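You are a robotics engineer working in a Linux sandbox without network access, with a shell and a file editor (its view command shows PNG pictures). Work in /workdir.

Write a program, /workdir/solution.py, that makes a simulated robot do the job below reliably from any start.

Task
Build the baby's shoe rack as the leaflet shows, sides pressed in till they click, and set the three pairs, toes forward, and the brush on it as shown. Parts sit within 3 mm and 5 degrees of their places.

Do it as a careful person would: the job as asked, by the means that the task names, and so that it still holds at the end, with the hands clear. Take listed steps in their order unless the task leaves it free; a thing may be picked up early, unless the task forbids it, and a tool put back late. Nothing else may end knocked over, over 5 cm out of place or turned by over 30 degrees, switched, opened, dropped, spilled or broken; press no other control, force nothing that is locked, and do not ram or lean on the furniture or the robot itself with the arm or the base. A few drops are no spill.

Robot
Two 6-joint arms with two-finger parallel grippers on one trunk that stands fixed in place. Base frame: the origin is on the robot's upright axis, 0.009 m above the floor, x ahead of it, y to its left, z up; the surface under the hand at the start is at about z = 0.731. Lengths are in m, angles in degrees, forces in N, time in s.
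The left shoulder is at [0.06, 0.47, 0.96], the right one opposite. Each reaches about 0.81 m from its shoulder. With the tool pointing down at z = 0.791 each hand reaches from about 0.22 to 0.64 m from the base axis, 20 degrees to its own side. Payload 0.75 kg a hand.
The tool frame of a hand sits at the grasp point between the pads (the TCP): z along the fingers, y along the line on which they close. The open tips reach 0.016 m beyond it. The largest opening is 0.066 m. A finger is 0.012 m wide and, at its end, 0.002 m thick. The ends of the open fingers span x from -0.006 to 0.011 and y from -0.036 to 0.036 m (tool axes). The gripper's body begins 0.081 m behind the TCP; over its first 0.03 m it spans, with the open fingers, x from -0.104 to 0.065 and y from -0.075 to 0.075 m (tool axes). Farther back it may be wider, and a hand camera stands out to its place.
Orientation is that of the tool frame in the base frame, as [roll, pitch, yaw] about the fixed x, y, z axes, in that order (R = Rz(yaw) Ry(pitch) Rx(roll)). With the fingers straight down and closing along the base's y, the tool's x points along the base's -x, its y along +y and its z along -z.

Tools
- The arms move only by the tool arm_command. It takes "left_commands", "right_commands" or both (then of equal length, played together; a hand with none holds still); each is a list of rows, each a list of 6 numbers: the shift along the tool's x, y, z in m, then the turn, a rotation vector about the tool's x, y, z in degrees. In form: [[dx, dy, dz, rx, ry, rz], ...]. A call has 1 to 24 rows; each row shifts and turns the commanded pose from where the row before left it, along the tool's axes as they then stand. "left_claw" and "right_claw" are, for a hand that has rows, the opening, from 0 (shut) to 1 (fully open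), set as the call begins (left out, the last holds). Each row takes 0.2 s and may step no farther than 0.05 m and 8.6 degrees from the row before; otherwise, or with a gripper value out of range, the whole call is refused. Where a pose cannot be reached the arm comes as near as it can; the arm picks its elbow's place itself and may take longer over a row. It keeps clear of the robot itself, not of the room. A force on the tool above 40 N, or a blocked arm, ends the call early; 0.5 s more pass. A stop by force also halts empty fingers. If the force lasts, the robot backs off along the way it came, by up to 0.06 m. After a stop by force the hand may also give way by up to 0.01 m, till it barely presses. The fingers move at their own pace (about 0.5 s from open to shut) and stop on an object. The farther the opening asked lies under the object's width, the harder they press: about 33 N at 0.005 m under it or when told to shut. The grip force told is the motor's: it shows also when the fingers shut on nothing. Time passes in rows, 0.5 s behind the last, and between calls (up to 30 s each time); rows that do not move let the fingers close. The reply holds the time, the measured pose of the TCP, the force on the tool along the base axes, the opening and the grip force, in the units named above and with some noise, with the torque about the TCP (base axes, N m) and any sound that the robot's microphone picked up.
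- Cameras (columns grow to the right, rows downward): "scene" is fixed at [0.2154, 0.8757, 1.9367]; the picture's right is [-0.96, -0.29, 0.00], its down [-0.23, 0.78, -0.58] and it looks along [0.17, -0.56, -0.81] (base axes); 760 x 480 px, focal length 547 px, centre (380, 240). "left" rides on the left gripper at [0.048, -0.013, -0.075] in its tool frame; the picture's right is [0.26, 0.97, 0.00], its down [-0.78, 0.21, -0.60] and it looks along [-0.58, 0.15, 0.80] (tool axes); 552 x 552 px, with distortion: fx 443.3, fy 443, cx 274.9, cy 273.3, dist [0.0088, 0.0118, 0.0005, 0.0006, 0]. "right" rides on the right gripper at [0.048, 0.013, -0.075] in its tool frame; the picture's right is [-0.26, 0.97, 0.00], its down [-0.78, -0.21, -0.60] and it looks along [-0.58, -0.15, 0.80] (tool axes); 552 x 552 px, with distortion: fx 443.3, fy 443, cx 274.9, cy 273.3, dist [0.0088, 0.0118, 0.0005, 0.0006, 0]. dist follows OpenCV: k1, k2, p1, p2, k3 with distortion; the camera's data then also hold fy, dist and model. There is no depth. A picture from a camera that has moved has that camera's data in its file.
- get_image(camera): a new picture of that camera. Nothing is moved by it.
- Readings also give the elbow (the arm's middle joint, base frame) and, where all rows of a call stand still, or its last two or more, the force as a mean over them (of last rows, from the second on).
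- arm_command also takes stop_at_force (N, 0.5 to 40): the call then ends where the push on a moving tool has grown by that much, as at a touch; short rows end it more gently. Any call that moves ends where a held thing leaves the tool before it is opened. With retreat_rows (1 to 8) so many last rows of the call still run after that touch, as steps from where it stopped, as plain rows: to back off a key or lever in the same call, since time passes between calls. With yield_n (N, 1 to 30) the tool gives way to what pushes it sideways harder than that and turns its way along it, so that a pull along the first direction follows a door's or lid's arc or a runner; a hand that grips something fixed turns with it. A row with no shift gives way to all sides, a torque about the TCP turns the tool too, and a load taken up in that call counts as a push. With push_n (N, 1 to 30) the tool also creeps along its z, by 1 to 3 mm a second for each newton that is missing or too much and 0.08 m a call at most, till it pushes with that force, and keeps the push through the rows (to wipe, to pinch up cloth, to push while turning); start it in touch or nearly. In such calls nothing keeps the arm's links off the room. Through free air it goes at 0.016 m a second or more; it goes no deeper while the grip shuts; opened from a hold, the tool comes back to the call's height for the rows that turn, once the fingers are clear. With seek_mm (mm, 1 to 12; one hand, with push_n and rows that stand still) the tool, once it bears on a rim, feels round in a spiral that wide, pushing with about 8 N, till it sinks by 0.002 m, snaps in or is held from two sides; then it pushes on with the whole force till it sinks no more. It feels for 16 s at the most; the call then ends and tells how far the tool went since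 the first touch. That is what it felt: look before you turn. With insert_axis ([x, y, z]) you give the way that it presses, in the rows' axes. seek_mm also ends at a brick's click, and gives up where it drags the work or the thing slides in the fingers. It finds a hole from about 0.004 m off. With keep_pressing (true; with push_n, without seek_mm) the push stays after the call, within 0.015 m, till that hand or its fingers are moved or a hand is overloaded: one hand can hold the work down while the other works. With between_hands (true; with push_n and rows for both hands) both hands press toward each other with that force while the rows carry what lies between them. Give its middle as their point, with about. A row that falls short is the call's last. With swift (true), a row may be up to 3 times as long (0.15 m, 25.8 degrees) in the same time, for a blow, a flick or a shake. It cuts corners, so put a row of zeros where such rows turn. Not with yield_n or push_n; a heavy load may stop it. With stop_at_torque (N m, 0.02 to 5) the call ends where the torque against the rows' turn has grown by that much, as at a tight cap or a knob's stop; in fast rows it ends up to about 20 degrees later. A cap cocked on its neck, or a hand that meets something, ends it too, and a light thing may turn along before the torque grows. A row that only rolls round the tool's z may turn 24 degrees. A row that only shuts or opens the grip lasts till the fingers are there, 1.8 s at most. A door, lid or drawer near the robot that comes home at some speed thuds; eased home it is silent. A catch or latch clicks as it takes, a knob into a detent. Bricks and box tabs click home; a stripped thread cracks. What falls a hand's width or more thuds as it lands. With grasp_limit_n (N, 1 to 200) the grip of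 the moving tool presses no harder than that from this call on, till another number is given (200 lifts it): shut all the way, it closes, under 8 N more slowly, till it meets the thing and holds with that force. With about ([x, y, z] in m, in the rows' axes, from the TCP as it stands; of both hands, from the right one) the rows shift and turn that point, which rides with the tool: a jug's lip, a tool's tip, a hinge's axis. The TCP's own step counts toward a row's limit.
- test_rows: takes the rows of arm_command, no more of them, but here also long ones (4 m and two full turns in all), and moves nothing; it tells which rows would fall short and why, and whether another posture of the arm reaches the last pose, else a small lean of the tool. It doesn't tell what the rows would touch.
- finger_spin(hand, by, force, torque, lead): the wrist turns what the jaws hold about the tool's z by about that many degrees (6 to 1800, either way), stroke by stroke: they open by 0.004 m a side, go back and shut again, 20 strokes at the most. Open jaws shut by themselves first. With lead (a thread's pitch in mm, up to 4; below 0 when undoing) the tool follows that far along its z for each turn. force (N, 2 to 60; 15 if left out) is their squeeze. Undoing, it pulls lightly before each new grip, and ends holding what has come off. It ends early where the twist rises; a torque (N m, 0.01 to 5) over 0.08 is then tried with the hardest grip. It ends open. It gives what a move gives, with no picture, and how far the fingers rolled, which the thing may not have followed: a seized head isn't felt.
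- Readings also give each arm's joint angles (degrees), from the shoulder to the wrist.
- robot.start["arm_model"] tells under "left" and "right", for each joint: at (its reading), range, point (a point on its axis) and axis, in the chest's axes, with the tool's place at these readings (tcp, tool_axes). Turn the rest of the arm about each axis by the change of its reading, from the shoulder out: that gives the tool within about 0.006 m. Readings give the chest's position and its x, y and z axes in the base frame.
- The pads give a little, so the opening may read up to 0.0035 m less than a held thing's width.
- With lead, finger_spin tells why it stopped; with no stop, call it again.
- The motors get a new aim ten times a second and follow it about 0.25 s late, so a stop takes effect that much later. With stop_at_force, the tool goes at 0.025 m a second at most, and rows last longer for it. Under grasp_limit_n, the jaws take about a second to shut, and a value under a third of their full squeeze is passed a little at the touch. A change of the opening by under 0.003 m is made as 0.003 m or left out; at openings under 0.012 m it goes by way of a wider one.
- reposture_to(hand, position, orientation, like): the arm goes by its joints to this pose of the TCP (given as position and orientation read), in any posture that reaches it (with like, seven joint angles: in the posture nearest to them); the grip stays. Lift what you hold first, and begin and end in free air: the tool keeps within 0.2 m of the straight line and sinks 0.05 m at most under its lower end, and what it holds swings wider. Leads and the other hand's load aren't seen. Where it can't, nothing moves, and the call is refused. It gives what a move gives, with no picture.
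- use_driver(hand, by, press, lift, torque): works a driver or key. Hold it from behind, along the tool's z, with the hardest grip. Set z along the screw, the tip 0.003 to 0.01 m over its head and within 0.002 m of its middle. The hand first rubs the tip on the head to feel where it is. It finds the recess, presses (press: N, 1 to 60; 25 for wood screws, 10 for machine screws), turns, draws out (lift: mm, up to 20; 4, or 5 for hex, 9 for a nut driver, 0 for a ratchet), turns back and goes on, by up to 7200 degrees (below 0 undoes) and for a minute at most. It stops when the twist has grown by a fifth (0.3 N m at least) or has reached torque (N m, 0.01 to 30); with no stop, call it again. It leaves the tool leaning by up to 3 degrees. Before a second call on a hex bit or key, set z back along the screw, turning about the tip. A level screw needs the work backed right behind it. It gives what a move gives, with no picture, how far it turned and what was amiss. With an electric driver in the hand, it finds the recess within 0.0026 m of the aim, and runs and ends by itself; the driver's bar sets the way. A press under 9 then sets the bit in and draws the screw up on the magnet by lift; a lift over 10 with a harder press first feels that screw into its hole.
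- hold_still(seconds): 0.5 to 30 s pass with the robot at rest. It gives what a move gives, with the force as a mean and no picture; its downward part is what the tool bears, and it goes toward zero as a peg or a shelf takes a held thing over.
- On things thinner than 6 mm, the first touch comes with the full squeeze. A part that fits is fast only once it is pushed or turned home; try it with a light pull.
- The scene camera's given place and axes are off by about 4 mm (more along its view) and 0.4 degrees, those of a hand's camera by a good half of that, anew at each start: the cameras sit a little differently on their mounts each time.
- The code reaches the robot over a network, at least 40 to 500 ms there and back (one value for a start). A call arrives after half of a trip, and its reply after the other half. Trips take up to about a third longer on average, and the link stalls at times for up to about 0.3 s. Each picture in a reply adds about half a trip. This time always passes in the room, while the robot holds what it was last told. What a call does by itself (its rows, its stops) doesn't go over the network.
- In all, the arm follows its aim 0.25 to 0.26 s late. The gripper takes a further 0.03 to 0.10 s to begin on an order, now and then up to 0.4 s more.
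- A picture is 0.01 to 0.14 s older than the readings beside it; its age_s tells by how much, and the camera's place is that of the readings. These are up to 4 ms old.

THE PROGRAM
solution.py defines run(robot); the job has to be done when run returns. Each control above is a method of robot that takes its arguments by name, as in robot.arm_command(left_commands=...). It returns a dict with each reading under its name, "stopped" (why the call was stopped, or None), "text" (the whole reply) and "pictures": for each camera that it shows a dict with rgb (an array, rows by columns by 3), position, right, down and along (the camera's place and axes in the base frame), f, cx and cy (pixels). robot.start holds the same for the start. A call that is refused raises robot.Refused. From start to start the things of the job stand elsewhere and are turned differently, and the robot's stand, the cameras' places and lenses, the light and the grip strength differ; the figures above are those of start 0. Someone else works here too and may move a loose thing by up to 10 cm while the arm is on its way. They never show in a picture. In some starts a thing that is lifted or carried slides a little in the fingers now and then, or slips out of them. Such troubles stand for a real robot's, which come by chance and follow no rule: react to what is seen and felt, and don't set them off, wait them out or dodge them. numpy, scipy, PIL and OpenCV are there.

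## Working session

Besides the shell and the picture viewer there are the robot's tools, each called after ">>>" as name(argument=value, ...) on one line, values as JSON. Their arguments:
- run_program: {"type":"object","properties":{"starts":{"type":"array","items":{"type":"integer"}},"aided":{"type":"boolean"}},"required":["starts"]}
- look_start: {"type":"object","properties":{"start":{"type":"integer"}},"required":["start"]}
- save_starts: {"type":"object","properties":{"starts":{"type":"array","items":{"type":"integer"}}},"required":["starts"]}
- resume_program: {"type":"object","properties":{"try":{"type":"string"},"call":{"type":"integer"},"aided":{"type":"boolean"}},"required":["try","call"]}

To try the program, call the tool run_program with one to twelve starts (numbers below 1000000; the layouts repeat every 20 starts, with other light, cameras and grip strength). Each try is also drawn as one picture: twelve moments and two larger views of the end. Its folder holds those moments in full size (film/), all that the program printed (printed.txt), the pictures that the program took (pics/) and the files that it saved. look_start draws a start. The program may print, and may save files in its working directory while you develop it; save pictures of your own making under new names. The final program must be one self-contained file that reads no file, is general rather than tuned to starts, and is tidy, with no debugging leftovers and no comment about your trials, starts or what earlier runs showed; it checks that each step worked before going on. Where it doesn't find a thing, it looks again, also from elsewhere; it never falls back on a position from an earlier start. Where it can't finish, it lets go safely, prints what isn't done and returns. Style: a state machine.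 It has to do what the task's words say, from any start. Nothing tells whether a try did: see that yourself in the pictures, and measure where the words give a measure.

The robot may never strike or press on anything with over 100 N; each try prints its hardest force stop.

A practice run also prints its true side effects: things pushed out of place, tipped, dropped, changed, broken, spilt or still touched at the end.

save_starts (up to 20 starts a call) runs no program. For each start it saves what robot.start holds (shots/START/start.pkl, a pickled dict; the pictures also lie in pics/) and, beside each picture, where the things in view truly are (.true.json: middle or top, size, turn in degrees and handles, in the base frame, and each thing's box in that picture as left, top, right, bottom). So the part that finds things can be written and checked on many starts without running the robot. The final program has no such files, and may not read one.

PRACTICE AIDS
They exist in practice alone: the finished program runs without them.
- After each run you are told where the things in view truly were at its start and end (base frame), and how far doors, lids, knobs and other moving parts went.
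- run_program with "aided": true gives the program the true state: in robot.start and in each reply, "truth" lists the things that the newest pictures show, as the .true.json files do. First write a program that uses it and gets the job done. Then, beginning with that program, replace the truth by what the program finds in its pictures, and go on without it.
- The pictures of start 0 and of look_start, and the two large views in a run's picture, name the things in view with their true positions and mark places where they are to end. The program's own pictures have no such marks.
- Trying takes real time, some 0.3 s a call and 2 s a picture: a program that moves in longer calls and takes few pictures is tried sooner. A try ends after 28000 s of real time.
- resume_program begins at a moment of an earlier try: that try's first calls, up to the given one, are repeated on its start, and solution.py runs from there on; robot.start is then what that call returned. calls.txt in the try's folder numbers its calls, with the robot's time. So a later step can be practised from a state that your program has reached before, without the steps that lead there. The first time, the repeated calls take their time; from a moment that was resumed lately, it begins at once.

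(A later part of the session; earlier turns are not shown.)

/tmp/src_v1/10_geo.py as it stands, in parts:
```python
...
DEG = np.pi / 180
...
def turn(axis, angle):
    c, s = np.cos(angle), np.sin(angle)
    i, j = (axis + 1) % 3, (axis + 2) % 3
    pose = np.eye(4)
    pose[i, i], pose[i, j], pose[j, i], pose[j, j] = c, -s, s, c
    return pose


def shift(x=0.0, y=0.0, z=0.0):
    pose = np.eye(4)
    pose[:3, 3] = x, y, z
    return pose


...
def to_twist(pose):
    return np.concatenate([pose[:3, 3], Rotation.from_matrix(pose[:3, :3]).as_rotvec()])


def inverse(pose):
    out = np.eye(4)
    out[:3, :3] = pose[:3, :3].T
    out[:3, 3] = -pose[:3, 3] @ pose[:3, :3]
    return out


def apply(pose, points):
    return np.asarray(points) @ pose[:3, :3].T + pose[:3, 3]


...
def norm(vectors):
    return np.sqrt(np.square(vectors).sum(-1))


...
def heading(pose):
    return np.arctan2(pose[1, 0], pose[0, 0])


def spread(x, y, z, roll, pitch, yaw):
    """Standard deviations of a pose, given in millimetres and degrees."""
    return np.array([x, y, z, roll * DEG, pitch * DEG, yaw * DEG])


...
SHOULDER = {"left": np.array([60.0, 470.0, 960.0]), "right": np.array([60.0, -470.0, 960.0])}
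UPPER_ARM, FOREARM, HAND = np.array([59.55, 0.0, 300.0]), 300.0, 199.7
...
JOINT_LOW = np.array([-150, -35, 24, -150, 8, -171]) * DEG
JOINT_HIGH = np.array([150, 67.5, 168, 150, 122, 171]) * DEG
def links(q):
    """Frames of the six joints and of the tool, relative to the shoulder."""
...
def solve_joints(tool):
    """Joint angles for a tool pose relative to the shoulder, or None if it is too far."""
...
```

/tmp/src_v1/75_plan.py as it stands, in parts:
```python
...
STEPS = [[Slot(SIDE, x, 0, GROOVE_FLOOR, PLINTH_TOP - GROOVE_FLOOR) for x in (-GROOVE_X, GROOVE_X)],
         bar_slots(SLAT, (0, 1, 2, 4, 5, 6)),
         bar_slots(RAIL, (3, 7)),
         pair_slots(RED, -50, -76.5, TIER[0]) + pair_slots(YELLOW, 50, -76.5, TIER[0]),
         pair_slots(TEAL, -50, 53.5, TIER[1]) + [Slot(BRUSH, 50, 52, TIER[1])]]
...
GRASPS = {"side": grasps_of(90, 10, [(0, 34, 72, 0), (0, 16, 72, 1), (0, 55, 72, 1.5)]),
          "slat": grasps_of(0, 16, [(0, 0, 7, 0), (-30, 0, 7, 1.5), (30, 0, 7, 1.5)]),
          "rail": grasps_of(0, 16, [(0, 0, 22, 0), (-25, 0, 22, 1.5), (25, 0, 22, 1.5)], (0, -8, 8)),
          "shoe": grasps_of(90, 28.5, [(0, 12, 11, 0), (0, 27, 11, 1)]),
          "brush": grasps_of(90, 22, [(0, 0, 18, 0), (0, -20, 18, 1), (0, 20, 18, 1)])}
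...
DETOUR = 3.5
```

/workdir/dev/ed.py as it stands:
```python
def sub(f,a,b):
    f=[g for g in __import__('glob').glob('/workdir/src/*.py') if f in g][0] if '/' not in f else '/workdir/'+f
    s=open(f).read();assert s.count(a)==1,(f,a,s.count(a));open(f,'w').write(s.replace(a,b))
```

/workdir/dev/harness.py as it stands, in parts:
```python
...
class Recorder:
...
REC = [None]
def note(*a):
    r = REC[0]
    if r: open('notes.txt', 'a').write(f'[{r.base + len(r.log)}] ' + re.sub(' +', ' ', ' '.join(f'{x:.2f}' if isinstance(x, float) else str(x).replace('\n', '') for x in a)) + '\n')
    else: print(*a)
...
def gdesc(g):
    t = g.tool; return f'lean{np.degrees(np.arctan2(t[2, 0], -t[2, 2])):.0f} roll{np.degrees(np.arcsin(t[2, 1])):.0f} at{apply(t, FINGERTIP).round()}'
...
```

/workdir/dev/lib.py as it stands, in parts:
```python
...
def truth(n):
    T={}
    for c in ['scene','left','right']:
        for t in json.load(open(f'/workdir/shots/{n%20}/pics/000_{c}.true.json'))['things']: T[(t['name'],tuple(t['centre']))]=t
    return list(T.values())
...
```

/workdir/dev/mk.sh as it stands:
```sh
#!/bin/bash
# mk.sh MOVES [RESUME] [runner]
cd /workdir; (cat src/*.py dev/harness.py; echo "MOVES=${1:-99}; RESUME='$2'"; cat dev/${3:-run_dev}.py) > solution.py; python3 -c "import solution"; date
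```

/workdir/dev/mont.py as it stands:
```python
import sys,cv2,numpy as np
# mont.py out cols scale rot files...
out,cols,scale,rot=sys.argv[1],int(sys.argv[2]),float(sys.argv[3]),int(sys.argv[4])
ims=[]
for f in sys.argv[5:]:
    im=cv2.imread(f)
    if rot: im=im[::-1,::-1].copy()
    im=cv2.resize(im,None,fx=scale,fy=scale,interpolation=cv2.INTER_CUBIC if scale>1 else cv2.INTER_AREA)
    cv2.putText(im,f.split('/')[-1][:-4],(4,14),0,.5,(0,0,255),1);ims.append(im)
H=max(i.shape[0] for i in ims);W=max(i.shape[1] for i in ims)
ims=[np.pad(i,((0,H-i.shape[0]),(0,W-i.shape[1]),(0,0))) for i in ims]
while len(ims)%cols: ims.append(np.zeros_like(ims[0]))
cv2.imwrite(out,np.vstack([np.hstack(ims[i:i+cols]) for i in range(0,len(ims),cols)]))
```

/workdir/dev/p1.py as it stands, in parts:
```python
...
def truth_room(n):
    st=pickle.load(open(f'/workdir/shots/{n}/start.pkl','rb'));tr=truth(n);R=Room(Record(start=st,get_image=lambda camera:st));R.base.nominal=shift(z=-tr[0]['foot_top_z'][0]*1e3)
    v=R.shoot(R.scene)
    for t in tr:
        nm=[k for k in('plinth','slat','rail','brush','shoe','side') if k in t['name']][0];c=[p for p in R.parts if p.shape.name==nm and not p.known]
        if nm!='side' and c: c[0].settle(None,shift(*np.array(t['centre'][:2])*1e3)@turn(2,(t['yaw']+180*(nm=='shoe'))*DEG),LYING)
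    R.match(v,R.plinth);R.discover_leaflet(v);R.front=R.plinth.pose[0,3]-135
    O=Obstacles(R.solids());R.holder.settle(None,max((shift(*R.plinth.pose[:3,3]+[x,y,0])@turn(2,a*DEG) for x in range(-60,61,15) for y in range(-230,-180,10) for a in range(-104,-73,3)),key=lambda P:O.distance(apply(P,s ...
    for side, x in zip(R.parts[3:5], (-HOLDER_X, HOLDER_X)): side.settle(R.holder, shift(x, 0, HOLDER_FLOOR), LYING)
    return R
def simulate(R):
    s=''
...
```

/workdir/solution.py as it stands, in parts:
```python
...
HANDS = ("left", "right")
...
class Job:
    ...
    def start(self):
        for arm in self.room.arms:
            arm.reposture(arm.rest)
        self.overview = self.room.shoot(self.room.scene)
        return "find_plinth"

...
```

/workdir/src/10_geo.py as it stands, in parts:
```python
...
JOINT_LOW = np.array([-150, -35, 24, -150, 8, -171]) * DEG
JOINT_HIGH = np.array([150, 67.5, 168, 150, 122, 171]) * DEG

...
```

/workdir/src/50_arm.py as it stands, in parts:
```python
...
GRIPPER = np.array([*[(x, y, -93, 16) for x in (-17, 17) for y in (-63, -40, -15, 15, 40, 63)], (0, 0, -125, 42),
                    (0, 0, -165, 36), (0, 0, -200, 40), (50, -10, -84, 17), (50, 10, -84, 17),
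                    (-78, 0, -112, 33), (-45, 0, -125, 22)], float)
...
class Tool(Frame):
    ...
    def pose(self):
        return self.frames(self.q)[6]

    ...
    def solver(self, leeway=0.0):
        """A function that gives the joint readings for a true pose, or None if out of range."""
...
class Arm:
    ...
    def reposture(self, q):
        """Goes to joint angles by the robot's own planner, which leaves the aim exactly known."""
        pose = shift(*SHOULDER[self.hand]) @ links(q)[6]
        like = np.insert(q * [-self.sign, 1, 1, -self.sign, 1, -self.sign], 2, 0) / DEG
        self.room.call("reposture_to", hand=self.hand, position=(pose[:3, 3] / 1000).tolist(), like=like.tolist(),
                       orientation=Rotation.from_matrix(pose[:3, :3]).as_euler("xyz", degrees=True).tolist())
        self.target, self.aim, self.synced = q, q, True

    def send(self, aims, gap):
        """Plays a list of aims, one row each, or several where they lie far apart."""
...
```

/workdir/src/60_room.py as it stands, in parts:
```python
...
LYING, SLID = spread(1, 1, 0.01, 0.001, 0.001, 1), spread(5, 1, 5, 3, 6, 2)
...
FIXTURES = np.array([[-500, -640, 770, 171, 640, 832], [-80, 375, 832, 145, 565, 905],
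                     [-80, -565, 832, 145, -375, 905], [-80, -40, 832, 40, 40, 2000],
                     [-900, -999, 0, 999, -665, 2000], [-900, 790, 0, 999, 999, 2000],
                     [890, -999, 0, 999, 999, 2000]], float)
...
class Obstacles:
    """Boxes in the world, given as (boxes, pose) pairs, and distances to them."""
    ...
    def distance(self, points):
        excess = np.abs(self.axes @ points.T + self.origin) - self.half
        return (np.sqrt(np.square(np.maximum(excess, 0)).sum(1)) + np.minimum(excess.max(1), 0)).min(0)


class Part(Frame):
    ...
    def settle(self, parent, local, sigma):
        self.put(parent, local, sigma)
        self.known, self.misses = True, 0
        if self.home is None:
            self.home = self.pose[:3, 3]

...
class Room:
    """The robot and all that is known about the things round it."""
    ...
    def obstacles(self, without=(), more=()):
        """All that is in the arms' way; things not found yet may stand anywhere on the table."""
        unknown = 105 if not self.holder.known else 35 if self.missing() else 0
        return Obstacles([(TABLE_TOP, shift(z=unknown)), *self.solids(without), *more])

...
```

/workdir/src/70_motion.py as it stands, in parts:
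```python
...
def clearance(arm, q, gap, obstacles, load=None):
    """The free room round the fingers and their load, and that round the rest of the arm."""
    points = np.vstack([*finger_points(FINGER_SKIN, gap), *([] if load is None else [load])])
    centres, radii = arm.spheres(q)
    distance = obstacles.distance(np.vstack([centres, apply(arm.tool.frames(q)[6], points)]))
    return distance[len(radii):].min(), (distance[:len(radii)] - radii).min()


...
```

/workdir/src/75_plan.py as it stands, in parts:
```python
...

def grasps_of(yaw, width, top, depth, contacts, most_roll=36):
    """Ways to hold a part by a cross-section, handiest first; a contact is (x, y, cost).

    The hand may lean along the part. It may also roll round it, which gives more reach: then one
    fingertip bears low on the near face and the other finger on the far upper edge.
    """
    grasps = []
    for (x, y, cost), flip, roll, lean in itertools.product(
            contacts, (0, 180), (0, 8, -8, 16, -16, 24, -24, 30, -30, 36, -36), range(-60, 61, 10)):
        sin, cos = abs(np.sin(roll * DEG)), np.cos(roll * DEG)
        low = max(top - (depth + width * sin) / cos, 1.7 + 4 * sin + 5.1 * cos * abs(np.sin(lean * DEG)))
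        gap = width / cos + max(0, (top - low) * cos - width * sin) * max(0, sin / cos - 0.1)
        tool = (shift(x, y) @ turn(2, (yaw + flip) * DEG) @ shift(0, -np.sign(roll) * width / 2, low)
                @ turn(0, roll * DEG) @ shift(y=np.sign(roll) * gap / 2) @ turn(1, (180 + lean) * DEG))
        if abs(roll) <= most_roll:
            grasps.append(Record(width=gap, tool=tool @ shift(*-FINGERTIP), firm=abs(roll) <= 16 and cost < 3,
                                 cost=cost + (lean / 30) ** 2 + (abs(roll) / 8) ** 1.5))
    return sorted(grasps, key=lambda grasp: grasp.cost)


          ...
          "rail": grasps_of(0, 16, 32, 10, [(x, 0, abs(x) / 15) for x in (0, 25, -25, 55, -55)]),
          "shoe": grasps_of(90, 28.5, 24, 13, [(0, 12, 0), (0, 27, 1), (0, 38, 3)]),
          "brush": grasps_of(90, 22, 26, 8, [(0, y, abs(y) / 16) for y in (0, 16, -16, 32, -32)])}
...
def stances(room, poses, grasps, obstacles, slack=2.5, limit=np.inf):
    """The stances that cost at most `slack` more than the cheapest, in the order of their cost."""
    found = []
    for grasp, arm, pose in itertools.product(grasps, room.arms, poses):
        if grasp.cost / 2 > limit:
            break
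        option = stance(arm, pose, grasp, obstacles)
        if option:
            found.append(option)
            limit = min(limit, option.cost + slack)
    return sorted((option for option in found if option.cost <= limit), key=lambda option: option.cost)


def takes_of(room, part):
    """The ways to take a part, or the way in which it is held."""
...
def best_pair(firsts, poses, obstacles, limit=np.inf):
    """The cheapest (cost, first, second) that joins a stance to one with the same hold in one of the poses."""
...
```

```bash
cd /workdir/dev; cat /tmp/p1a.txt | tail -n +3 | cut -c1-400; export OMP_NUM_THREADS=1; python3 - <<'E'
from p1 import *
print([t['name'] for t in truth(11)])
R=truth_room(10)
print(R.leaflet.pose[:3,3],R.base.pose[2,3])
for p in R.pieces[10:]:
    t=takes_of(R,p); print(p.pose[:3,3],len(t),[(gdesc(x.grasp),round(x.cost,1)) for x in t[:2]])
    if not t:
        O=R.obstacles([p])
        for g in GRASPS['shoe']:
            for a in R.arms:
                q=a.tool.solver()(p.pose@g.tool)
                if q is not None: print(a.hand,gdesc(g),np.degrees(q).round(),a.tool.solver()(shift(z=60)@p.pose@g.tool) is not None,clearance(a,q,g.width+4,O))
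E
```

```text
['rack plinth', 'rack slat', 'rack slat', 'heel rail', 'rack slat', 'rack slat', 'rack slat', 'heel rail', 'pram shoe', 'pram shoe', 'pram shoe', 'pram shoe', 'pram shoe', 'pram shoe', 'small shoe brush', 'stepped side']
[681.397 196.192   0.928] -738.4270891597636
[ 623. -223.    0.] 33 [('lean-20 roll0 at[ 0. 12. 11.]', np.float64(0.4)), ('lean-30 roll0 at[ 0. 12. 11.]', 0.5)]
[ 687. -330.    0.] 51 [('lean30 roll0 at[ 0. 12. 11.]', np.float64(0.5)), ('lean-30 roll0 at[ 0. 12. 11.]', np.float64(0.6))]
[ 494. -231.    0.] 55 [('lean-0 roll8 at[ 0. 12.  9.]', 0.5), ('lean-10 roll-8 at[ 0. 12.  9.]', 0.6)]
[ 357. -322.    0.] 131 [('lean-0 roll0 at[ 0. 12. 11.]', 0.0), ('lean-0 roll0 at[ 0. 12. 11.]', 0.0)]
[640. -47.   0.] 0 []
[ 546. -383.    0.] 65 [('lean-0 roll0 at[ 0. 12. 11.]', 0.0), ('lean-10 roll0 at[ 0. 12. 11.]', 0.1)]
[592.  82.   0.] 79 [('lean-30 roll0 at[ 0.  0. 18.]', 0.5), ('lean-20 roll0 at[  0. -16.  18.]', np.float64(0.7))]
```

```bash
cd /workdir/dev; pkill -f p1.py; export OMP_NUM_THREADS=1; python3 - <<'E'
from p1 import *
R=truth_room(10)
p=R.pieces[14];a=R.arms[1];print(p.pose,a.tool.shoulder.pose[:3,3])
L=sorted([(norm((p.pose@g.tool@shift(z=-HAND))[:3,3]-a.tool.shoulder.pose[:3,3]),i) for i,g in enumerate(GRASPS['shoe'])])
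for d,i in L[:6]:
    g=GRASPS['shoe'][i];print(d,gdesc(g),g.width,solve_joints(inverse(a.tool.shoulder.pose)@p.pose@g.tool))
E
cat /tmp/p1a.txt | tail -n +3 | cut -c1-400
```

```text
[[  0.866  -0.5     0.    640.   ]
 [  0.5     0.866   0.    -47.   ]
 [  0.      0.      1.      0.   ]
 [  0.      0.      0.      1.   ]] [  60.    -470.     221.573]
592.0628175588784 lean-10 roll-36 at[ 0. 12. 15.] 35.22793735874401 [ 0.616  1.221  0.624  0.195  0.667 -1.65 ]
592.238623340311 lean10 roll36 at[ 0. 12. 15.] 35.22793735874401 [0.604 1.224 0.621 0.206 0.669 1.474]
593.6269617918022 lean-10 roll-36 at[ 0. 27. 15.] 35.22793735874401 [ 0.641  1.233  0.598  0.168  0.675 -1.607]
593.6281388026533 lean10 roll36 at[ 0. 27. 15.] 35.22793735874401 [0.629 1.235 0.598 0.18  0.676 1.516]
594.0058296902067 lean-0 roll36 at[ 0. 12. 14.] 35.22793735874401 [ 0.667  1.234  0.592 -0.131  0.697  1.788]
594.8854842124135 lean10 roll36 at[ 0. 38. 15.] 35.22793735874401 [0.648 1.245 0.577 0.16  0.683 1.547]
```

```bash
cd /workdir/dev; python3 - <<'E'
from lib import *
st=pickle.load(open('/workdir/shots/0/start.pkl','rb'))
m=st['arm_model']['right']
print([j['range'] for j in m['joints']] if 'joints' in m else m)
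for f in sorted(glob.glob('/workdir/runs/*/log.pkl')):
    try:
        L=pickle.load(open(f,'rb'))
        print(f.split('/')[-2],max(max(r[h+'_joint angles'][1] for h in HANDS) for n,k,r in L if 'left_joint angles' in r),end='; ')
    except Exception as e: pass
E
ls /workdir/runs /workdir/dev; grep -l test_rows /workdir/runs/*/solution.py
```

```text
{'at': [46.91, 31.57, 0.0, 63.11, 0.06, 86.85, 46.48], 'range': [[-175.0, 175.0], [-104.0, 70.0], [0.0, 0.0], [2.0, 178.0], [-175.0, 175.0], [-105.0, 126.0], [-175.0, 175.0]], 'point': [[0.06, -0.47, -0.0481], [0.06, -0.47, 0.0], [0.06, -0.47, 0.0], [0.2019, -0.3182, 0.2244], [0.3381, -0.1727, 0.2081], [0.4062, -0.0999, 0.2], [0.4042, -0.1018, 0.0952]], 'axis': [[0.0, 0.0, 1.0], [-0.7303, 0.6831, 0.0], [0.0, 0.0, 0.0], [-0.7303, 0.6831, 0.0], [0.6808, 0.7279, -0.0816], [-0.7303, 0.6832, 0.0011], [-0.019, -0.0187, -0.9996]], 'slides': [False, False, False, False, False, False, False], 'tcp': [0.4025, -0.1036, 0.0003], 'tool_axes': [[-0.9998, -0.0065, 0.0184], [-0.0069, 0.9998, -0.0186], [-0.0182, -0.0187, -0.9997]]}
003_start0 58.6; 004_start0 64.0; 005_start12 68.7; 005_start14 66.1; 005_start27 67.4; 005_start7 67.7; 006_start12 67.8; 006_start2 63.6; 006_start7 60.7; 008_start0 31.6; 009_start0 47.8; 009_start12 48.6; 009_start14 50.7; 009_start7 48.1; 010_start1 27.2; 010_start12 22.1; 010_start13 16.8; 010_start14 32.9; 010_start18 14.7; 010_start3 15.2; 010_start8 15.7; 010_start9 25.0; 011_start6 50.2; 012_start6 56.0; 013_start6 50.9; /workdir/dev:
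a1.py
a2.py
above.npy
ba4.pkl
base0.py
crop.py
d1.py
d2.py
d3.py
e1.py
e2.py
e3.py
e4.py
ed.py
f1.py
f2.py
f3.py
fing.npy
g1.py
g2.py
geo0.py
h1.py
harness.py
hy_006_start12_left.npy
hy_006_start12_right.npy
hy_006_start2_left.npy
hy_006_start2_right.npy
hy_006_start7_left.npy
hy_006_start7_right.npy
j1.py
k1.py
k2.py
k3.py
k_006_start12.pkl
k_006_start2.pkl
k_006_start7.pkl
kin0.py
lay.py
lib.py
look0.py
mk.sh
mont.py
p1.py
p2.pkl
p2.py
p3.py
plot.py
poses4.pkl
rect.py
run_dev.py
run_survey.py
s1.py
s2.py
sheet.py
t1.py
t2.py
t3.py
t4.py
t5.py
t6.py
v_006_start12.pkl
v_006_start2.pkl
v_006_start7.pkl
vis0.py
x1.py

/workdir/runs:
002_start1
003_start0
004_start0
005_start12
005_start14
005_start27
005_start7
006_start12
006_start2
006_start7
007_start0
007_start3
008_start0
009_start0
009_start12
009_start14
009_start7
010_start1
010_start12
010_start13
010_start14
010_start18
010_start3
010_start8
010_start9
011_start6
012_start6
013_start6
```

```bash
cd /workdir/dev; cat > run_lim.py <<'E'
def run(robot):
    rec = REC[0] = Recorder(robot); R = Room(rec); a = R.arms[0]
    a.reposture(a.rest)
    for q1 in (55, 62, 65, 66, 67, 68, 68.5, 69, 69.5, 70, 70.5, 71, 72, 66):
        q = np.array([10, q1, 28, 0, 42, 0]) * DEG
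        try: a.send([q] * 4, None)
        except Trouble as t: note(t); a.aim = q
        note(q1, np.degrees(a.tool.q), rec.log[-1][2]['left_joint angles'])
E
./mk.sh 0 "" run_lim
```

```text
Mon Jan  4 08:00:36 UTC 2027
```

>>> run_program(starts=[6])

```text
start 6: the program ran to its end; ended at 29 s after 15 calls; force stops 0; side effects: none; picture: runs/014_start6/film.png
truly, at the start (base frame, m): rack plinth middle [0.44, 0.016, 0.752], turned -81.0 degrees; rack slat middle [0.228, 0.302, 0.752], turned -85.0 degrees; rack slat middle [0.289, 0.282, 0.752], turned -86.0 degrees; rack slat middle [0.37, 0.336, 0.752], turned -82.0 degrees; heel rail middle [0.332, 0.286, 0.76], turned -83.0 degrees; rack slat middle [0.627, 0.303, 0.752], turned 88.0 degrees; rack slat middle [0.423, 0.309, 0.752], turned -91.0 degrees; rack slat middle [0.537, 0.352, 0.752], turned -88.0 degrees; heel rail middle [0.487, 0.358, 0.76], turned -83.0 degrees; pram shoe middle [0.629, -0.275, 0.758], turned 100.0 degrees; pram shoe middle [0.675, -0.382, 0.758], turned 106.0 degrees; pram shoe middle [0.35, -0.277, 0.758], turned 93.0 degrees; pram shoe middle [0.357, -0.355, 0.758], turned -96.0 degrees; pram shoe middle [0.524, -0.47, 0.758], turned 93.0 degrees; pram shoe middle [0.478, -0.297, 0.758], turned -22.0 degrees; small shoe brush middle [0.663, -0.162, 0.757], turned -51.0 degrees
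truly, at the end (base frame, m): rack plinth middle [0.44, 0.016, 0.752], turned -81.0 degrees; rack slat middle [0.228, 0.302, 0.752], turned -85.0 degrees; rack slat middle [0.289, 0.282, 0.752], turned -86.0 degrees; rack slat middle [0.37, 0.336, 0.752], turned -82.0 degrees; heel rail middle [0.332, 0.286, 0.76], turned -83.0 degrees; rack slat middle [0.627, 0.303, 0.752], turned 88.0 degrees; rack slat middle [0.423, 0.309, 0.752], turned -91.0 degrees; rack slat middle [0.537, 0.352, 0.752], turned -88.0 degrees; heel rail middle [0.487, 0.358, 0.76], turned -83.0 degrees; pram shoe middle [0.629, -0.275, 0.758], turned 100.0 degrees; pram shoe middle [0.675, -0.382, 0.758], turned 106.0 degrees; pram shoe middle [0.35, -0.277, 0.758], turned 93.0 degrees; pram shoe middle [0.357, -0.355, 0.758], turned -96.0 degrees; pram shoe middle [0.524, -0.47, 0.758], turned 93.0 degrees; pram shoe middle [0.478, -0.297, 0.758], turned -22.0 degrees; small shoe brush middle [0.663, -0.162, 0.757], turned -51.0 degrees
```

```bash
cd /workdir; cut -c1-250 runs/014_start6/notes.txt
```

```text
[2] 55 [ 9.94 55.36 29.57 -0.05 42.17 0.06] [-9.9, 55.5, 0.0, 29.3, -0.1, 42.4, 0.0]
[3] 62 [ 9.88 62.16 29.73 -0.11 41.81 -0.14] [-9.9, 62.1, 0.0, 29.8, 0.1, 41.8, 0.1]
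[4] 65 [ 9.9 64.16 30.97 -0.2 41.18 0.07] [-9.9, 64.2, 0.0, 30.8, 0.1, 41.3, 0.0]
[5] 66 [ 9.88 65.4 31.39 -0.03 40.81 -0.07] [-9.9, 65.4, 0.0, 31.3, 0.1, 40.9, 0.0]
[6] 67 [ 9.94 67.37 29.5 -0.49 42.03 0.17] [-9.9, 67.3, 0.0, 29.6, 0.5, 42.0, -0.2]
[7] 68 [ 9.97 68.24 29.5 -0.11 41.96 0.28] [-10.0, 68.3, 0.0, 29.4, 0.1, 42.1, -0.3]
[8] 68.50 [ 9.92 69.02 29.37 -0.43 41.91 0.19] [-10.0, 69.1, 0.0, 29.3, 0.6, 42.0, -0.4]
[9] 69 [ 9.97 69.61 29.04 0.29 42.15 -0.09] [-10.0, 69.6, 0.0, 29.0, -0.2, 42.2, 0.0]
[10] 69.50 [ 9.94 70.16 28.89 -0. 42.05 -0.12] [-10.0, 70.2, 0.0, 28.9, 0.0, 42.1, 0.1]
[11] 70 [ 9.92 70.31 28.89 0.17 42. -0.26] [-10.0, 70.2, 0.0, 29.2, 0.0, 41.9, 0.0]
[12] 70.50 [ 9.95 70.69 29.51 0.05 41.61 -0.07] [-9.9, 70.7, 0.0, 29.5, -0.1, 41.7, 0.0]
[13] 71 [ 9.91 70.62 31.62 -0.01 40.25 0.02] [-9.9, 70.6, 0.0, 31.6, -0.1, 40.3, 0.0]
[14] EXTRA {'left hand out of reach, approached as far as the arm can': 'row 1 (row 1: joint 2 at its end (1 is at the shoulder); short by 0.007 m and 1.0 degrees)'}
[14] the left arm was stopped: out of reach
[14] 72 [ 9.91 70.65 31.62 -0.01 40.63 0.02] [-9.9, 70.6, 0.0, 31.6, -0.1, 40.7, 0.0]
[15] 66 [ 9.93 66.29 32. -0.14 40.31 -0.02] [-9.9, 66.3, 0.0, 31.9, 0.1, 40.4, 0.0]
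```

```bash
cd /workdir/dev; python3 - <<'E'
from ed import sub
sub('10_geo','[150, 67.5,','[150, 69.5,')
sub('75_plan','30, -30, 36, -36)','30, -30, 36, -36, 42, -42)')
sub('75_plan','most_roll=36','most_roll=90')
sub('75_plan','''    return sorted(grasps, key=lambda grasp: grasp.cost)
''','''    return by_cost(grasps)
''')
sub('75_plan','''def grasps_of(''','''def by_cost(options):
    return sorted(options, key=lambda option: option.cost)


def grasps_of(''')
sub('75_plan','''sorted((option for option in found if option.cost <= limit), key=lambda option: option.cost)''','by_cost(option for option in found if option.cost <= limit)')
sub('75_plan','''grasps_of(90, 28.5, 24, 13, [(0, 12, 0), (0, 27, 1), (0, 38, 3)]),''','''by_cost(grasps_of(90, 28.5, 24, 13, [(0, 12, 0), (0, 27, 1), (0, 38, 3)])
                          + grasps_of(90, 35, 16, 8, [(0, -21, 6)])),''')
sub('dev/p1.py','''    return R
''','''    R.pieces=[p for p in R.pieces if p.known or p.settle(None,shift(450,560),LYING) or 1]
    return R
''')
E
export OMP_NUM_THREADS=1 OPENBLAS_NUM_THREADS=1; (timeout 570 python3 p1.py 2 3 4 5 6 7 8 9 19 > /tmp/p1a.txt 2>&1 &  timeout 570 python3 p1.py 10 11 12 13 14 15 16 17 18 > /tmp/p1b.txt 2>&1; wait); cat /tmp/p1a.txt /tmp/p1b.txt | cut -c1-330
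```

```text
2 L1:  br19R40/0(5)>z0 si3R-0/0(4)>z16......... ra12L-0/-16(3)... br19R-0/0(0)>z0 br19R-0/0(0)>z0 sh18R-0/0(0)>z0 sh18R-0/0(0)>z0 sh18R-0/0(0)>z0 sh18R-0/0(0)>z0 sh18R-0/0(0)>z0 sh18R-0/0(0)>z0 sh18R-0/0(0)>z0 sh18R-0/0(0)>z0 sh18R-0/0(0)>z0 sh18R-0/0(0)>z0 sh18R-0/0(0)>z0 sh18R-0/0(0)>z0 sh18R-0/0(0)>z0 br19R-0/0(0)>z0 br19R-0/
3 L1:  si3R-0/0(4)>z16..... sl6L-0/-8(1) sl9L10/-8(2) sl10L20/-30(19)>z0.. ra12L-0/-16(3) sh15R-10/8(3)... sh17R10/0(5)>z101. sh18R20/-8(3). DONE 20 30 s
4 L1:  br19R40/0(5)>z0 si3R-0/0(4)>z16....... sl10L10/-8(3). ra12L-0/16(3) sh15R-0/0(4)>z46. sh16R10/-8(1).. sh17R10/0(5)>z101. sh18R-40/8(4). DONE 21 17 s
5 L1:  si4R-0/0(4)>z16....... sl10L-0/-16(7) ra11L-0/-16(3). sh15R-0/0(4)>z46.. sh13R10/8(2). sh17R20/0(4)>z101... DONE 20 18 s
6 L1:  si3R10/0(4)>z16....... sl5L10/-8(3). ra12L-0/16(3).... sh17R20/-8(7)>z101. sh18R30/-8(3). DONE 19 14 s
7 L1:  br19R-40/0(2)>z0 si3R-0/0(4)>z16......... ra12L-0/-16(3) sh15R-0/-8(1)... sh17R20/0(4)>z101... DONE 20 14 s
8 L1:  sh13L-40/-24(11)>z0 si3R-0/0(4)>z16....... sl7L-0/-16(9). ra12L-0/16(3).... sh17R40/8(8)>z101. sh18R10/0(5)>z0.. DONE 21 21 s
/workdir/src/75_plan.py:162: RuntimeWarning: invalid value encountered in scalar subtract
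  onward, final, _ = best_pair(leaves[:40] if take else [], [spot], obstacles, cost - DETOUR - there)
9 L1:  si4R20/0(4)>z16...... sl10L10/-8(4) sl9L-10/-30(17)>z0. ra11L30/-16(4) ra12L-0/16(3) sh15R-0/0(4)>z46. sh16R-0/0(4)>z46. sh13R-0/-8(1). sh17R20/0(6)>z101. sh18R-0/8(6)>z101. br19R-50/-8(7) DONE 23 27 s
19 L1:  si3R10/0(4)>z16......... ra12L-0/16(3) sh15R-0/0(4)>z46. sh16R-0/8(2).. sh17R10/-8(6)>z101. sh18R40/-8(5). DONE 20 15 s
10 L1:  br19L-30/0(1)>z0 sh17L-50/16(14)>z0 si4R-0/0(4)>z16..... sl6L-0/-8(1) sl7L-0/8(1) sl5L-0/-16(9). ra12L-0/16(3) sh15R-0/0(4)>z46..... sh18R-20/0(4)>z101.. DONE 22 22 s
11 L1:  si3R-0/0(4)>z16......... ra12L-0/16(3).... sh17R20/0(4)>z101.. br19R20/16(7) DONE 19 20 s
12 L1:  si3R-0/0(4)>z16....... sl5L-0/-16(7) ra11L-0/16(3). sh15R-0/8(2)... sh17R-40/8(4). br19R-10/8(2) DONE 18 23 s
13 L1:  si3R10/0(4)>z16......... ra12L-0/-16(3).. sh13R10/-8(2) sh14R-40/8(4) sh17R-40/0(6)>z101.. br19R10/30(15)>z0. DONE 20 24 s
14 L1:  si3R10/0(4)>z16....... sl5L-0/-8(4). ra12L-0/16(3) sh14R10/0(4)>z101. sh13R-40/0(6)>z101. sh16R-0/0(4)>z101. sh15R20/-8(2).. br19R30/-16(4) DONE 21 21 s
15 L1:  br19L-40/0(3)>z0......... ra12L-0/16(3) sh15R-0/0(4)>z46. sh16R-0/0(4)>z46... sh17R20/0(4)>z101. sh18R20/0(4)>z101.. DONE 22 17 s
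/workdir/src/75_plan.py:162: RuntimeWarning: invalid value encountered in scalar subtract
  onward, final, _ = best_pair(leaves[:40] if take else [], [spot], obstacles, cost - DETOUR - there)
16 L1:  br19R40/0(3)>z0 si3R10/0(4)>z16........ ra11L40/-8(4) ra12L-0/-16(3) sh15R-0/0(4)>z46. sh16R10/-8(1).. sh17R-0/8(6)>z101. sh18R-40/8(4). DONE 21 17 s
17 L1:  sh18L-20/30(14)>z0 si3R30/0(4)>z16......... ra12L-0/16(3) sh15R-0/0(4)>z46. sh16R-0/0(4)>z46... sh17R30/0(6)>z101. sh18L30/0(5)>z0.. DONE 23 17 s
18 L1:  br19L30/-24(10)>z0 si3R20/0(4)>z16......... ra12L-0/16(3) sh15R10/0(4)>z46.. sh13R10/-42(19)>z0.. sh17R30/0(8)>z101.. br19L30/8(3) DONE 22 18 s
```

```bash
cd /workdir/dev; export OMP_NUM_THREADS=1; python3 - <<'E'
from p1 import *
for n in (2,6,9,18):
  R=truth_room(n)
  for step in STEPS[:3]:
    for s in step:
        p=next(p for p in R.pieces if p.shape is s.shape and not p.slot);p.settle(None,R.plinth.pose@s.poses[0],LYING);p.slot=s
  O=R.obstacles()
  print(n,R.plinth.pose[:3,3],heading(R.plinth.pose)/DEG)
  for s in STEPS[3]+STEPS[4]+STEPS[5]:
    L=stances(R,[R.plinth.pose@q for q in s.poses],[g for g in GRASPS[s.shape.name] if g.firm],O)
    p=next(p for p in R.pieces if p.shape is s.shape);T=takes_of(R,p)
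    print('  ',s.poses[0][:2,3],[(h[0],sum(l.arm.hand==h for l in L),round(float(min([l.cost for l in L if l.arm.hand==h],default=99)),1)) for h in HANDS],'take',p.pose[:2,3],len(T),T and round(T[0].cost,1))
E
```

```text
2 [405.025  22.051  -0.   ] -82.10426776237597
   [-74.  -76.5] [('l', 88, 0.0), ('r', 33, 0.5)] take [ 304. -196.] 0 []
   [-26.  -76.5] [('l', 88, 0.0), ('r', 59, 0.1)] take [ 318. -383.] 77 0.0
   [ 26.  -76.5] [('l', 74, 0.0), ('r', 79, 0.0)] take [ 608. -260.] 65 0.1
   [ 74.  -76.5] [('l', 38, 0.6), ('r', 91, 0.0)] take [ 591. -328.] 55 0.0
   [-74.   53.5] [('l', 86, 0.0), ('r', 2, 2.3)] take [ 637. -437.] 76 0.1
   [-26.   53.5] [('l', 63, 0.1), ('r', 24, 1.1)] take [ 467. -419.] 127 0.0
   [50. 52.] [('l', 184, 1.0), ('r', 352, 0.2)] take [629.  -1.] 0 []
6 [439.989  16.065  -0.   ] -81.10375423684093
   [-74.  -76.5] [('l', 96, 0.0), ('r', 39, 0.5)] take [ 350. -277.] 125 0.0
   [-26.  -76.5] [('l', 93, 0.0), ('r', 63, 0.1)] take [ 357. -355.] 95 0.0
   [ 26.  -76.5] [('l', 69, 0.1), ('r', 82, 0.0)] take [ 629. -275.] 43 0.1
   [ 74.  -76.5] [('l', 22, 0.9), ('r', 95, 0.0)] take [ 675. -382.] 35 0.2
   [-74.   53.5] [('l', 70, 0.1), ('r', 0, 99.0)] take [ 524. -470.] 63 0.0
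   [-26.   53.5] [('l', 58, 0.4), ('r', 21, 1.4)] take [ 478. -297.] 146 0.0
   [50. 52.] [('l', 120, 1.7), ('r', 384, 0.5)] take [ 663. -162.] 80 0.6
9 [444.101  54.08    0.   ] -104.8808032210541
   [-74.  -76.5] [('l', 97, 0.0), ('r', 0, 99.0)] take [ 480. -416.] 142 0.0
   [-26.  -76.5] [('l', 97, 0.0), ('r', 0, 99.0)] take [ 318. -333.] 130 0.0
   [ 26.  -76.5] [('l', 90, 0.0), ('r', 42, 0.6)] take [ 585. -260.] 72 0.0
   [ 74.  -76.5] [('l', 75, 0.0), ('r', 85, 0.0)] take [ 608. -436.] 130 0.0
   [-74.   53.5] [('l', 59, 0.1), ('r', 0, 99.0)] take [ 410. -221.] 141 0.0
   [-26.   53.5] [('l', 55, 0.2), ('r', 0, 99.0)] take [ 429. -303.] 142 0.0
   [50. 52.] [('l', 342, 0.5), ('r', 256, 1.0)] take [672. -55.] 14 3.6
18 [463.977  42.935   0.   ] -81.96391007301624
   [-74.  -76.5] [('l', 99, 0.0), ('r', 15, 1.3)] take [ 660. -309.] 80 0.2
   [-26.  -76.5] [('l', 93, 0.0), ('r', 43, 0.5)] take [ 575. -246.] 53 0.0
   [ 26.  -76.5] [('l', 73, 0.1), ('r', 64, 0.1)] take [ 767. -289.] 8 8.4
   [ 74.  -76.5] [('l', 35, 0.7), ('r', 80, 0.0)] take [ 446. -310.] 71 0.0
   [-74.   53.5] [('l', 65, 0.1), ('r', 0, 99.0)] take [ 513. -379.] 147 0.0
   [-26.   53.5] [('l', 55, 0.4), ('r', 0, 99.0)] take [450. 560.] 155 0.0
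   [50. 52.] [('l', 198, 1.4), ('r', 286, 0.9)] take [660.  64.] 0 []
```

```bash
cd /workdir/dev; python3 - <<'E'
from ed import sub
sub('75_plan','''            onward, final, _ = best_pair(leaves[:40] if take else [], [spot], obstacles, cost - DETOUR - there)
            if final:
                cost = there + onward + DETOUR
                move = Record(part=part, slot=None, cost=cost, take=take, leave=leave)
''','''            if take:
                onward, final, _ = best_pair(leaves[:40], [spot], obstacles, cost - DETOUR - there)
                if final:
                    cost = there + onward + DETOUR
                    move = Record(part=part, slot=None, cost=cost, take=take, leave=leave)
''')
E
ls ../runs/013_start6/*.pkl; tail -1 ../runs/013_start6/calls.txt; ./mk.sh 99 013_start6/job0173.pkl
```

```text
../runs/013_start6/job0101.pkl
../runs/013_start6/job0138.pkl
../runs/013_start6/job0173.pkl
../runs/013_start6/job0214.pkl
../runs/013_start6/log.pkl
233 558.3 s get_image
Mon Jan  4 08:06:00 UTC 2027
```

>>> resume_program(try="013_start6", call=173)

```text
start 6: the program ran to its end; ended at 954 s after 280 calls; force stops 0; side effects: none; picture: runs/015_start6/film.png
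truly, at the start (base frame, m): rack plinth middle [0.44, 0.016, 0.752], turned -81.0 degrees; rack slat middle [0.228, 0.302, 0.752], turned -85.0 degrees; rack slat middle [0.289, 0.282, 0.752], turned -86.0 degrees; rack slat middle [0.37, 0.336, 0.752], turned -82.0 degrees; heel rail middle [0.332, 0.286, 0.76], turned -83.0 degrees; rack slat middle [0.627, 0.303, 0.752], turned 88.0 degrees; rack slat middle [0.423, 0.309, 0.752], turned -91.0 degrees; rack slat middle [0.537, 0.352, 0.752], turned -88.0 degrees; heel rail middle [0.487, 0.358, 0.76], turned -83.0 degrees; pram shoe middle [0.629, -0.275, 0.758], turned 100.0 degrees; pram shoe middle [0.675, -0.382, 0.758], turned 106.0 degrees; pram shoe middle [0.35, -0.277, 0.758], turned 93.0 degrees; pram shoe middle [0.357, -0.355, 0.758], turned -96.0 degrees; pram shoe middle [0.524, -0.47, 0.758], turned 93.0 degrees; pram shoe middle [0.478, -0.297, 0.758], turned -22.0 degrees; small shoe brush middle [0.663, -0.162, 0.757], turned -51.0 degrees
truly, at the end (base frame, m): rack plinth middle [0.44, 0.016, 0.752], turned -82.0 degrees; rack slat middle [0.228, 0.302, 0.752], turned -85.0 degrees; rack slat middle [0.491, 0.023, 0.836], turned 98.0 degrees; rack slat middle [0.331, -0.001, 0.781], turned 99.0 degrees; heel rail middle [0.332, 0.286, 0.76], turned -83.0 degrees; rack slat middle [0.46, 0.018, 0.836], turned 99.0 degrees; rack slat middle [0.522, 0.029, 0.836], turned -82.0 degrees; rack slat middle [0.362, 0.005, 0.781], turned 98.0 degrees; heel rail middle [0.487, 0.358, 0.76], turned -83.0 degrees; pram shoe middle [0.629, -0.275, 0.758], turned 100.0 degrees; pram shoe middle [0.675, -0.382, 0.758], turned 106.0 degrees; pram shoe middle [0.35, -0.277, 0.758], turned 93.0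 degrees; pram shoe middle [0.357, -0.355, 0.758], turned -96.0 degrees; pram shoe middle [0.524, -0.47, 0.758], turned 93.0 degrees; pram shoe middle [0.478, -0.297, 0.758], turned -22.0 degrees; small shoe brush middle [0.663, -0.162, 0.757], turned -51.0 degrees
placed 7 moves 13 troubles 8
```

```bash
cd /workdir; grep -v ' view ' runs/015_start6/notes.txt | cut -c1-170
```

```text
[173] == pick t=0 cpu=3 slat 6 left lean-0 roll0 at[0. 0. 7.] cost 0.00 from [371. 342. -0.] SLOT [ -0. -110. 30.]
[183] take hover miss [-0.04 0.13 0.92] at grasp [ 0.16 -0.5 -0.12 0.02 0.06 0.19] [0.48 0.5 0.74]
[184] closed 15.20 of 16.00
[186] in hand [ 0.08 0.07 -0.12 0.01 -0.16 0.16] 3.82 gap 15.20
[189] in hand [ 0.09 0.08 -0.13 0.02 -0.17 0.16] 6.13 gap 15.20
[197] inspected [ 1.17 -0.22 0.56 1.07 -0.19 0.29] 0.40
[206] in hand [ 1.06 -0.18 0.69 1.38 -0.35 0.2 ] 0.78 gap 15.20
[206] over [[ 0.69 -0.83 0.66] [ 0.68 -0.84 1.46]]
[215] in hand [ 0.48 -0.2 0.47 1.35 0.17 0.19] 0.86 gap 15.20
[215] over [[-0.21 0.32 -0.19] [-0.2 -0.05 -2.84]]
[219] lowered 0.72 [-0.3 0.11 0.72 -0.08 -0.01 0.06] [-0.47 1.05 2.7 ]
[226] PLACED slat [-0.06 0.23 -0.45 1.77 0.19 -0.06] 0.40
[226] == pick t=520 cpu=7 slat 7 left lean-0 roll0 at[0. 0. 7.] cost 0.00 from [538. 359. -0.] SLOT [ -0. -78. 30.]
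[236] take hover miss [ 0.51 0.74 -0.44] at grasp [-0.41 -0.85 0.12 0.04 0.16 -0.15] [0.23 0.31 0.69]
[237] closed 15.20 of 16.00
[239] in hand [-0.44 0.12 -0.1 -0.02 -0.19 -0.01] 3.82 gap 15.20
[242] in hand [-0.42 0.13 -0.1 -0. -0.19 -0.01] 6.14 gap 15.20
[252] inspected [ 0.65 0.33 0.35 1.84 -0.22 0.13] 0.28
[261] in hand [ 0.79 0.14 0.42 1.98 -0.24 0.1 ] 0.52 gap 15.20
[261] over [[ 0.59 -0.31 0.93] [ 0.59 -0.33 2.05]]
[266] lowered 0.35 [-0.18 0.34 0.35 -0.18 -0.09 -0.12] [-1.2 1.42 1.96]
[271] PLACED slat [-0.7 0.21 -0.85 0.27 -0.1 -0.2 ] 0.45
[271] == pick t=610 cpu=10 slat 9 left lean30 roll0 at[0. 0. 7.] cost 1.00 from [424. 316. -0.] SLOT [-0. 84. 85.]
[281] take hover miss [-0.47 0.15 0.49] at grasp [ 0.81 -1.44 -0.48 0.14 -0.03 -0.16] [-1.8 0.18 1.08]
[282] closed 15.20 of 16.00
[284] in hand [ 0.44 1.48 -0.77 0.03 0.03 -0.21] 5.31 gap 15.20
[286] in hand [ 0.44 1.5 -0.81 0.04 0.03 -0.21] 7.16 gap 15.20
[292] inspected [ 1.27 0.26 -0.42 -1.52 0.04 -0.12] 0.31
[301] in hand [ 1.43 0.11 -0.7 -1.51 0.1 -0.09] 0.70 gap 15.20
[301] over [[-0.38 -0.85 -0.8 ] [-0.43 -0.21 -0.85]]
[304] lowered 0.44 [ 0.12 -0.13 0.43 -0.04 0.04 -0.14] [ 0.33 -0.18 0.49]
[311] PLACED slat [-0.69 0.81 0.28 2.54 0.27 -0.2 ] 0.58
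[311] == pick t=688 cpu=14 slat 10 left lean20 roll0 at[0. 0. 7.] cost 0.51 from [289. 287. 0.] SLOT [-0. 52. 85.]
[323] take hover miss [-0.2 -1.63 -0.03] at grasp [-0.2 0.1 -0.82 0.07 0.11 0.06] [ 0.12 -0.03 1.1 ]
[324] closed 15.20 of 16.00
[326] in hand [ 0.47 0.08 -0.64 -0.08 0.1 0.03] 5.31 gap 15.20
[329] in hand [ 0.47 0.09 -0.65 -0.08 0.09 0.03] 7.15 gap 15.20
[335] inspected [-0.22 -0.47 -0.24 1. 0.11 -0.02] 0.41
[344] in hand [-0.69 -0.03 -0.81 1.04 0.17 0.07] 0.79 gap 15.20
[344] over [[-0.11 -0.17 1.29] [-0.08 -0.59 1.27]]
[349] lower 0.75 4.33 h 6.21 [ 0.15 0.24 6.21 -0.16 -0.05 -0.08] [-3.64 3.88 -0.26]
[350] lowered 0.80 [-0.32 0.52 0.8 -0.15 -0.05 0. ] [-1.65 1.73 2.03]
[357] PLACED slat [ 0.5 0.55 -0.39 0.88 0.02 -0.1 ] 0.60
[357] == pick t=786 cpu=17 slat 5 left lean10 roll-8 at[ 0. -0. 6.] cost 1.22 from [628. 311. 0.] SLOT [-0. 20. 85.]
[368] take hover miss [-0.86 -0.03 -0.58] at grasp [-0.4 4.77 1.58 -0.95 0.09 0.06] [-4.32 1.24 2.25]
[369] closed 15.20 of 16.52
[371] in hand [-0.14 0.58 4.49 -2.18 1.82 0.11] 2.10 gap 15.20
[373] in hand [ 0. 0.71 6.33 -2.12 0.08 -0.12] 2.90 gap 15.20
[380] inspected [ 0.7 -0.34 3.46 -10.35 -0.05 -0.18] 0.36
[388] in hand [ 0.85 -0.78 3.07 -10.01 -0.29 -0.09] 0.80 gap 15.20
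[388] over [[-0.33 -0.18 0.63] [-0.3 -0.54 0.89]]
[392] lowered 0.26 [-0.07 -0.4 0.26 0.01 0.14 -0.06] [-0.41 -0.36 0.55]
[399] PLACED slat [-0.65 -0.34 -0.97 -0.28 0.17 -0.07] 0.49
[399] == pick t=866 cpu=19 slat 8 left lean-0 roll0 at[0. 0. 7.] cost 0.82 from [228. 307. -0.] SLOT [ -0. -46. 30.]
[404] EXTRA {'left hand out of reach, approached as far as the arm can': "row 2 (row 2: the arm would meet the robot's body; short by 0.013 m and 0.0 degrees)"}
[404] TROUBLE pick the left arm was stopped: out of reach
[406] == pick t=879 cpu=20 slat 8 left lean-0 roll0 at[0. 0. 7.] cost 0.83 from [229. 307. -0.] SLOT [ -0. -46. 30.]
[411] EXTRA {'left hand out of reach, approached as far as the arm can': "row 2 (row 2: the arm would meet the robot's body; short by 0.004 m and 0.0 degrees)"}
[411] TROUBLE pick the left arm was stopped: out of reach
[413] == pick t=890 cpu=21 slat 8 left lean-0 roll0 at[0. 0. 7.] cost 0.83 from [229. 307. -0.] SLOT [ -0. -46. 30.]
[418] EXTRA {'left hand out of reach, approached as far as the arm can': "row 2 (row 2: the arm would meet the robot's body; short by 0.005 m and 0.0 degrees)"}
[418] TROUBLE pick the left arm was stopped: out of reach
[420] == pick t=902 cpu=22 slat 8 left lean-0 roll0 at[0. 0. 7.] cost 0.83 from [229. 307. -0.] SLOT [ -0. -46. 30.]
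[425] EXTRA {'left hand out of reach, approached as far as the arm can': "row 2 (row 2: the arm would meet the robot's body; short by 0.006 m and 0.0 degrees)"}
[425] TROUBLE pick the left arm was stopped: out of reach
[427] == pick t=914 cpu=22 slat 8 left lean-0 roll0 at[0. 0. 7.] cost 0.83 from [229. 307. -0.] SLOT [ -0. -46. 30.]
[432] EXTRA {'left hand out of reach, approached as far as the arm can': "row 2 (row 2: the arm would meet the robot's body; short by 0.004 m and 0.0 degrees)"}
[432] TROUBLE pick the left arm was stopped: out of reach
[434] == pick t=924 cpu=23 slat 8 left lean-0 roll0 at[0. 0. 7.] cost 0.83 from [229. 307. -0.] SLOT [ -0. -46. 30.]
[439] EXTRA {'left hand out of reach, approached as far as the arm can': "row 2 (row 2: the arm would meet the robot's body; short by 0.01 m and 0.0 degrees)"}
[439] TROUBLE pick the left arm was stopped: out of reach
[441] == pick t=935 cpu=24 slat 8 left lean-0 roll0 at[0. 0. 7.] cost 0.85 from [229. 307. -0.] SLOT [ -0. -46. 30.]
[446] EXTRA {'left hand out of reach, approached as far as the arm can': "row 2 (row 2: the arm would meet the robot's body; short by 0.004 m and 0.0 degrees)"}
[446] TROUBLE pick the left arm was stopped: out of reach
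[448] == pick t=946 cpu=24 slat 8 left lean-0 roll0 at[0. 0. 7.] cost 0.85 from [229. 307. -0.] SLOT [ -0. -46. 30.]
[453] EXTRA {'left hand out of reach, approached as far as the arm can': "row 3 (row 3: the arm would meet the robot's body; short by 0.014 m and 0.0 degrees)"}
[453] TROUBLE pick the left arm was stopped: out of reach
```

```bash
cd /workdir/dev; python3 mont.py /tmp/a.png 3 0.75 0 ../runs/015_start6/v018{3,6,9}.jpg ../runs/015_start6/v019{1,3,5}.jpg 2>&1 | tail -1; ls ../runs/015_start6/v01* | xargs -n1 basename | tr '\n' ' '; grep -E '^\[(18[3-9]|19[0-7]|36[0-9]|371)\] +view' ../runs/015_start6/notes.txt | cut -c1-170; cat j1.py; python3 j1.py 015_start6 189-196
cat > run_body.py <<'E'
def run(robot):
    rec = REC[0] = Recorder(robot); R = Room(rec); out = []
    for a in R.arms: a.reposture(a.rest)
    U = R.random.uniform; O = Obstacles([(FIXTURES[:3], np.eye(4))])
    while len(out) < 420:
        a = R.arms[len(out) % 3 == 0]
        P = shift(U(200, 300), a.sign * U(150, 480), U(745, 800)) @ turn(2, U(0, 2 * np.pi) if U() < .5 else np.pi * (R.random.integers(2) + .5 + U(-.05, .05))) @ turn(0, U(-30, 30) * DEG) @ turn(1, (180 + U(-40, 40)) * DEG)
        q = solve_joints(shift(*-SHOULDER[a.hand]) @ P)
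        if q is None or not ((q > JOINT_LOW) & (q < JOINT_HIGH)).all(): continue
        d = (O.distance(apply(P, GRIPPER[:, :3])) - GRIPPER[:, 3]).min()
        if not -5 < d < 45: continue
        S = shift(*SHOULDER[a.hand]) @ links(a.rest)[6]
        way = [shift(*SHOULDER[a.hand]) @ links(x)[6] for x in np.linspace(a.rest, solve_joints(shift(*-SHOULDER[a.hand] + [20, 0, 110]) @ P), 8)] + [P]
        r = robot.test_rows(**{a.hand + '_commands': [(to_twist(inverse(x) @ y) / spread(1000, 1000, 1000, 1, 1, 1)).tolist() for x, y in zip(way, way[1:])]})
        out.append((a.hand, P, q, d, r['text'] if isinstance(r, dict) else r))
    pickle.dump(out, open('body.pkl', 'wb'))
E
./mk.sh 0 "" run_body
```

```text
v0175.jpg v0178.jpg v0182.jpg v0186.jpg v0189.jpg v0191.jpg v0194.jpg v0197.jpg [186]  view l ra12:1.00/12/0.6 sl10:1.00/9/0.7 sl9:1.00/8/0.7 sl6:0.95/20/0.3
[189]  view l pl0:1.00/14/0.2 ho1:1.00/10/1.0 sh18:0.86/51/2.3 sh13:0.80/45/1.0 sl6!:1.00/12/1.2
[191]  view l pl0:1.00/14/1.8 sh14:0.95/16/1.4 sh18:0.93/14/1.3 si4:1.00/8/2.4 ho1:1.00/13/0.2 sl6!:1.00/11/1.3
[194]  view r pl0:1.00/59/0.7 si3:0.80/30/2.0 ra12:0.97/48/1.4 sl8:0.98/43/0.9 sl10:0.96/54/0.6 sl9:0.76/44/0.7 sl5:1.00/7/0.2 sl6:0.93/28/0.7
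[197]  view r pl0:0.96/63/1.1 si3:0.98/86/1.6 si4:0.98/76/2.2 ho1:1.00/24/0.5 ra12:1.00/9/0.6 sl9:1.00/30/1.2 ra11:1.00/35/0.3 sl7:1.00/29/0.2 sl5:0.98/56/0.7 sl6:0.99/26
[361]  view l sl5:1.00/39/1.1
[367]  view l sl5:1.00/38/1.2
[371]  view l sl5:1.00/28/3.8
from lib import *
L=pickle.load(open(f'/workdir/runs/{sys.argv[1]}/log.pkl','rb'));aim={};last={}
for i,(n,k,r) in enumerate(L,1):
    if n=='reposture_to':
        M=shift(*np.array(k['position'])*1e3);M[:3,:3]=Rotation.from_euler('xyz',k['orientation'],degrees=True).as_matrix();aim[k['hand']]=M
    if n=='arm_command':
        h='left' if 'left_commands' in k else 'right'
        for row in k[h+'_commands']: aim[h]=aim[h]@from_twist(np.array(row)*spread(1000,1000,1000,1,1,1))
        qa=solve_joints(shift(*-SHOULDER[h])@aim[h]);q=solve_joints(shift(*-SHOULDER[h])@toolpose(r,h))
        if any(int(a)<=i<=int(b) for a,b in (x.split('-') for x in sys.argv[2:])): print(i,h[0],len(k[h+'_commands']),'q',np.degrees(q).round(2),'aim-q+sag',np.degrees(qa-q+SAG*gravity_torque(links(q),.12)).round(2),round(r['t'],1))
    if 'lick' in r['text'] or 'heard' in r['text']: print(i,r['text'][-300:],r.keys())
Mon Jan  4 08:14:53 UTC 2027Traceback (most recent call last):
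  File "/workdir/dev/j1.py", line 8, in <module>
    for row in k[h+'_commands']: aim[h]=aim[h]@from_twist(np.array(row)*spread(1000,1000,1000,1,1,1))
                                        ~~~^^^
KeyError: 'left'
```

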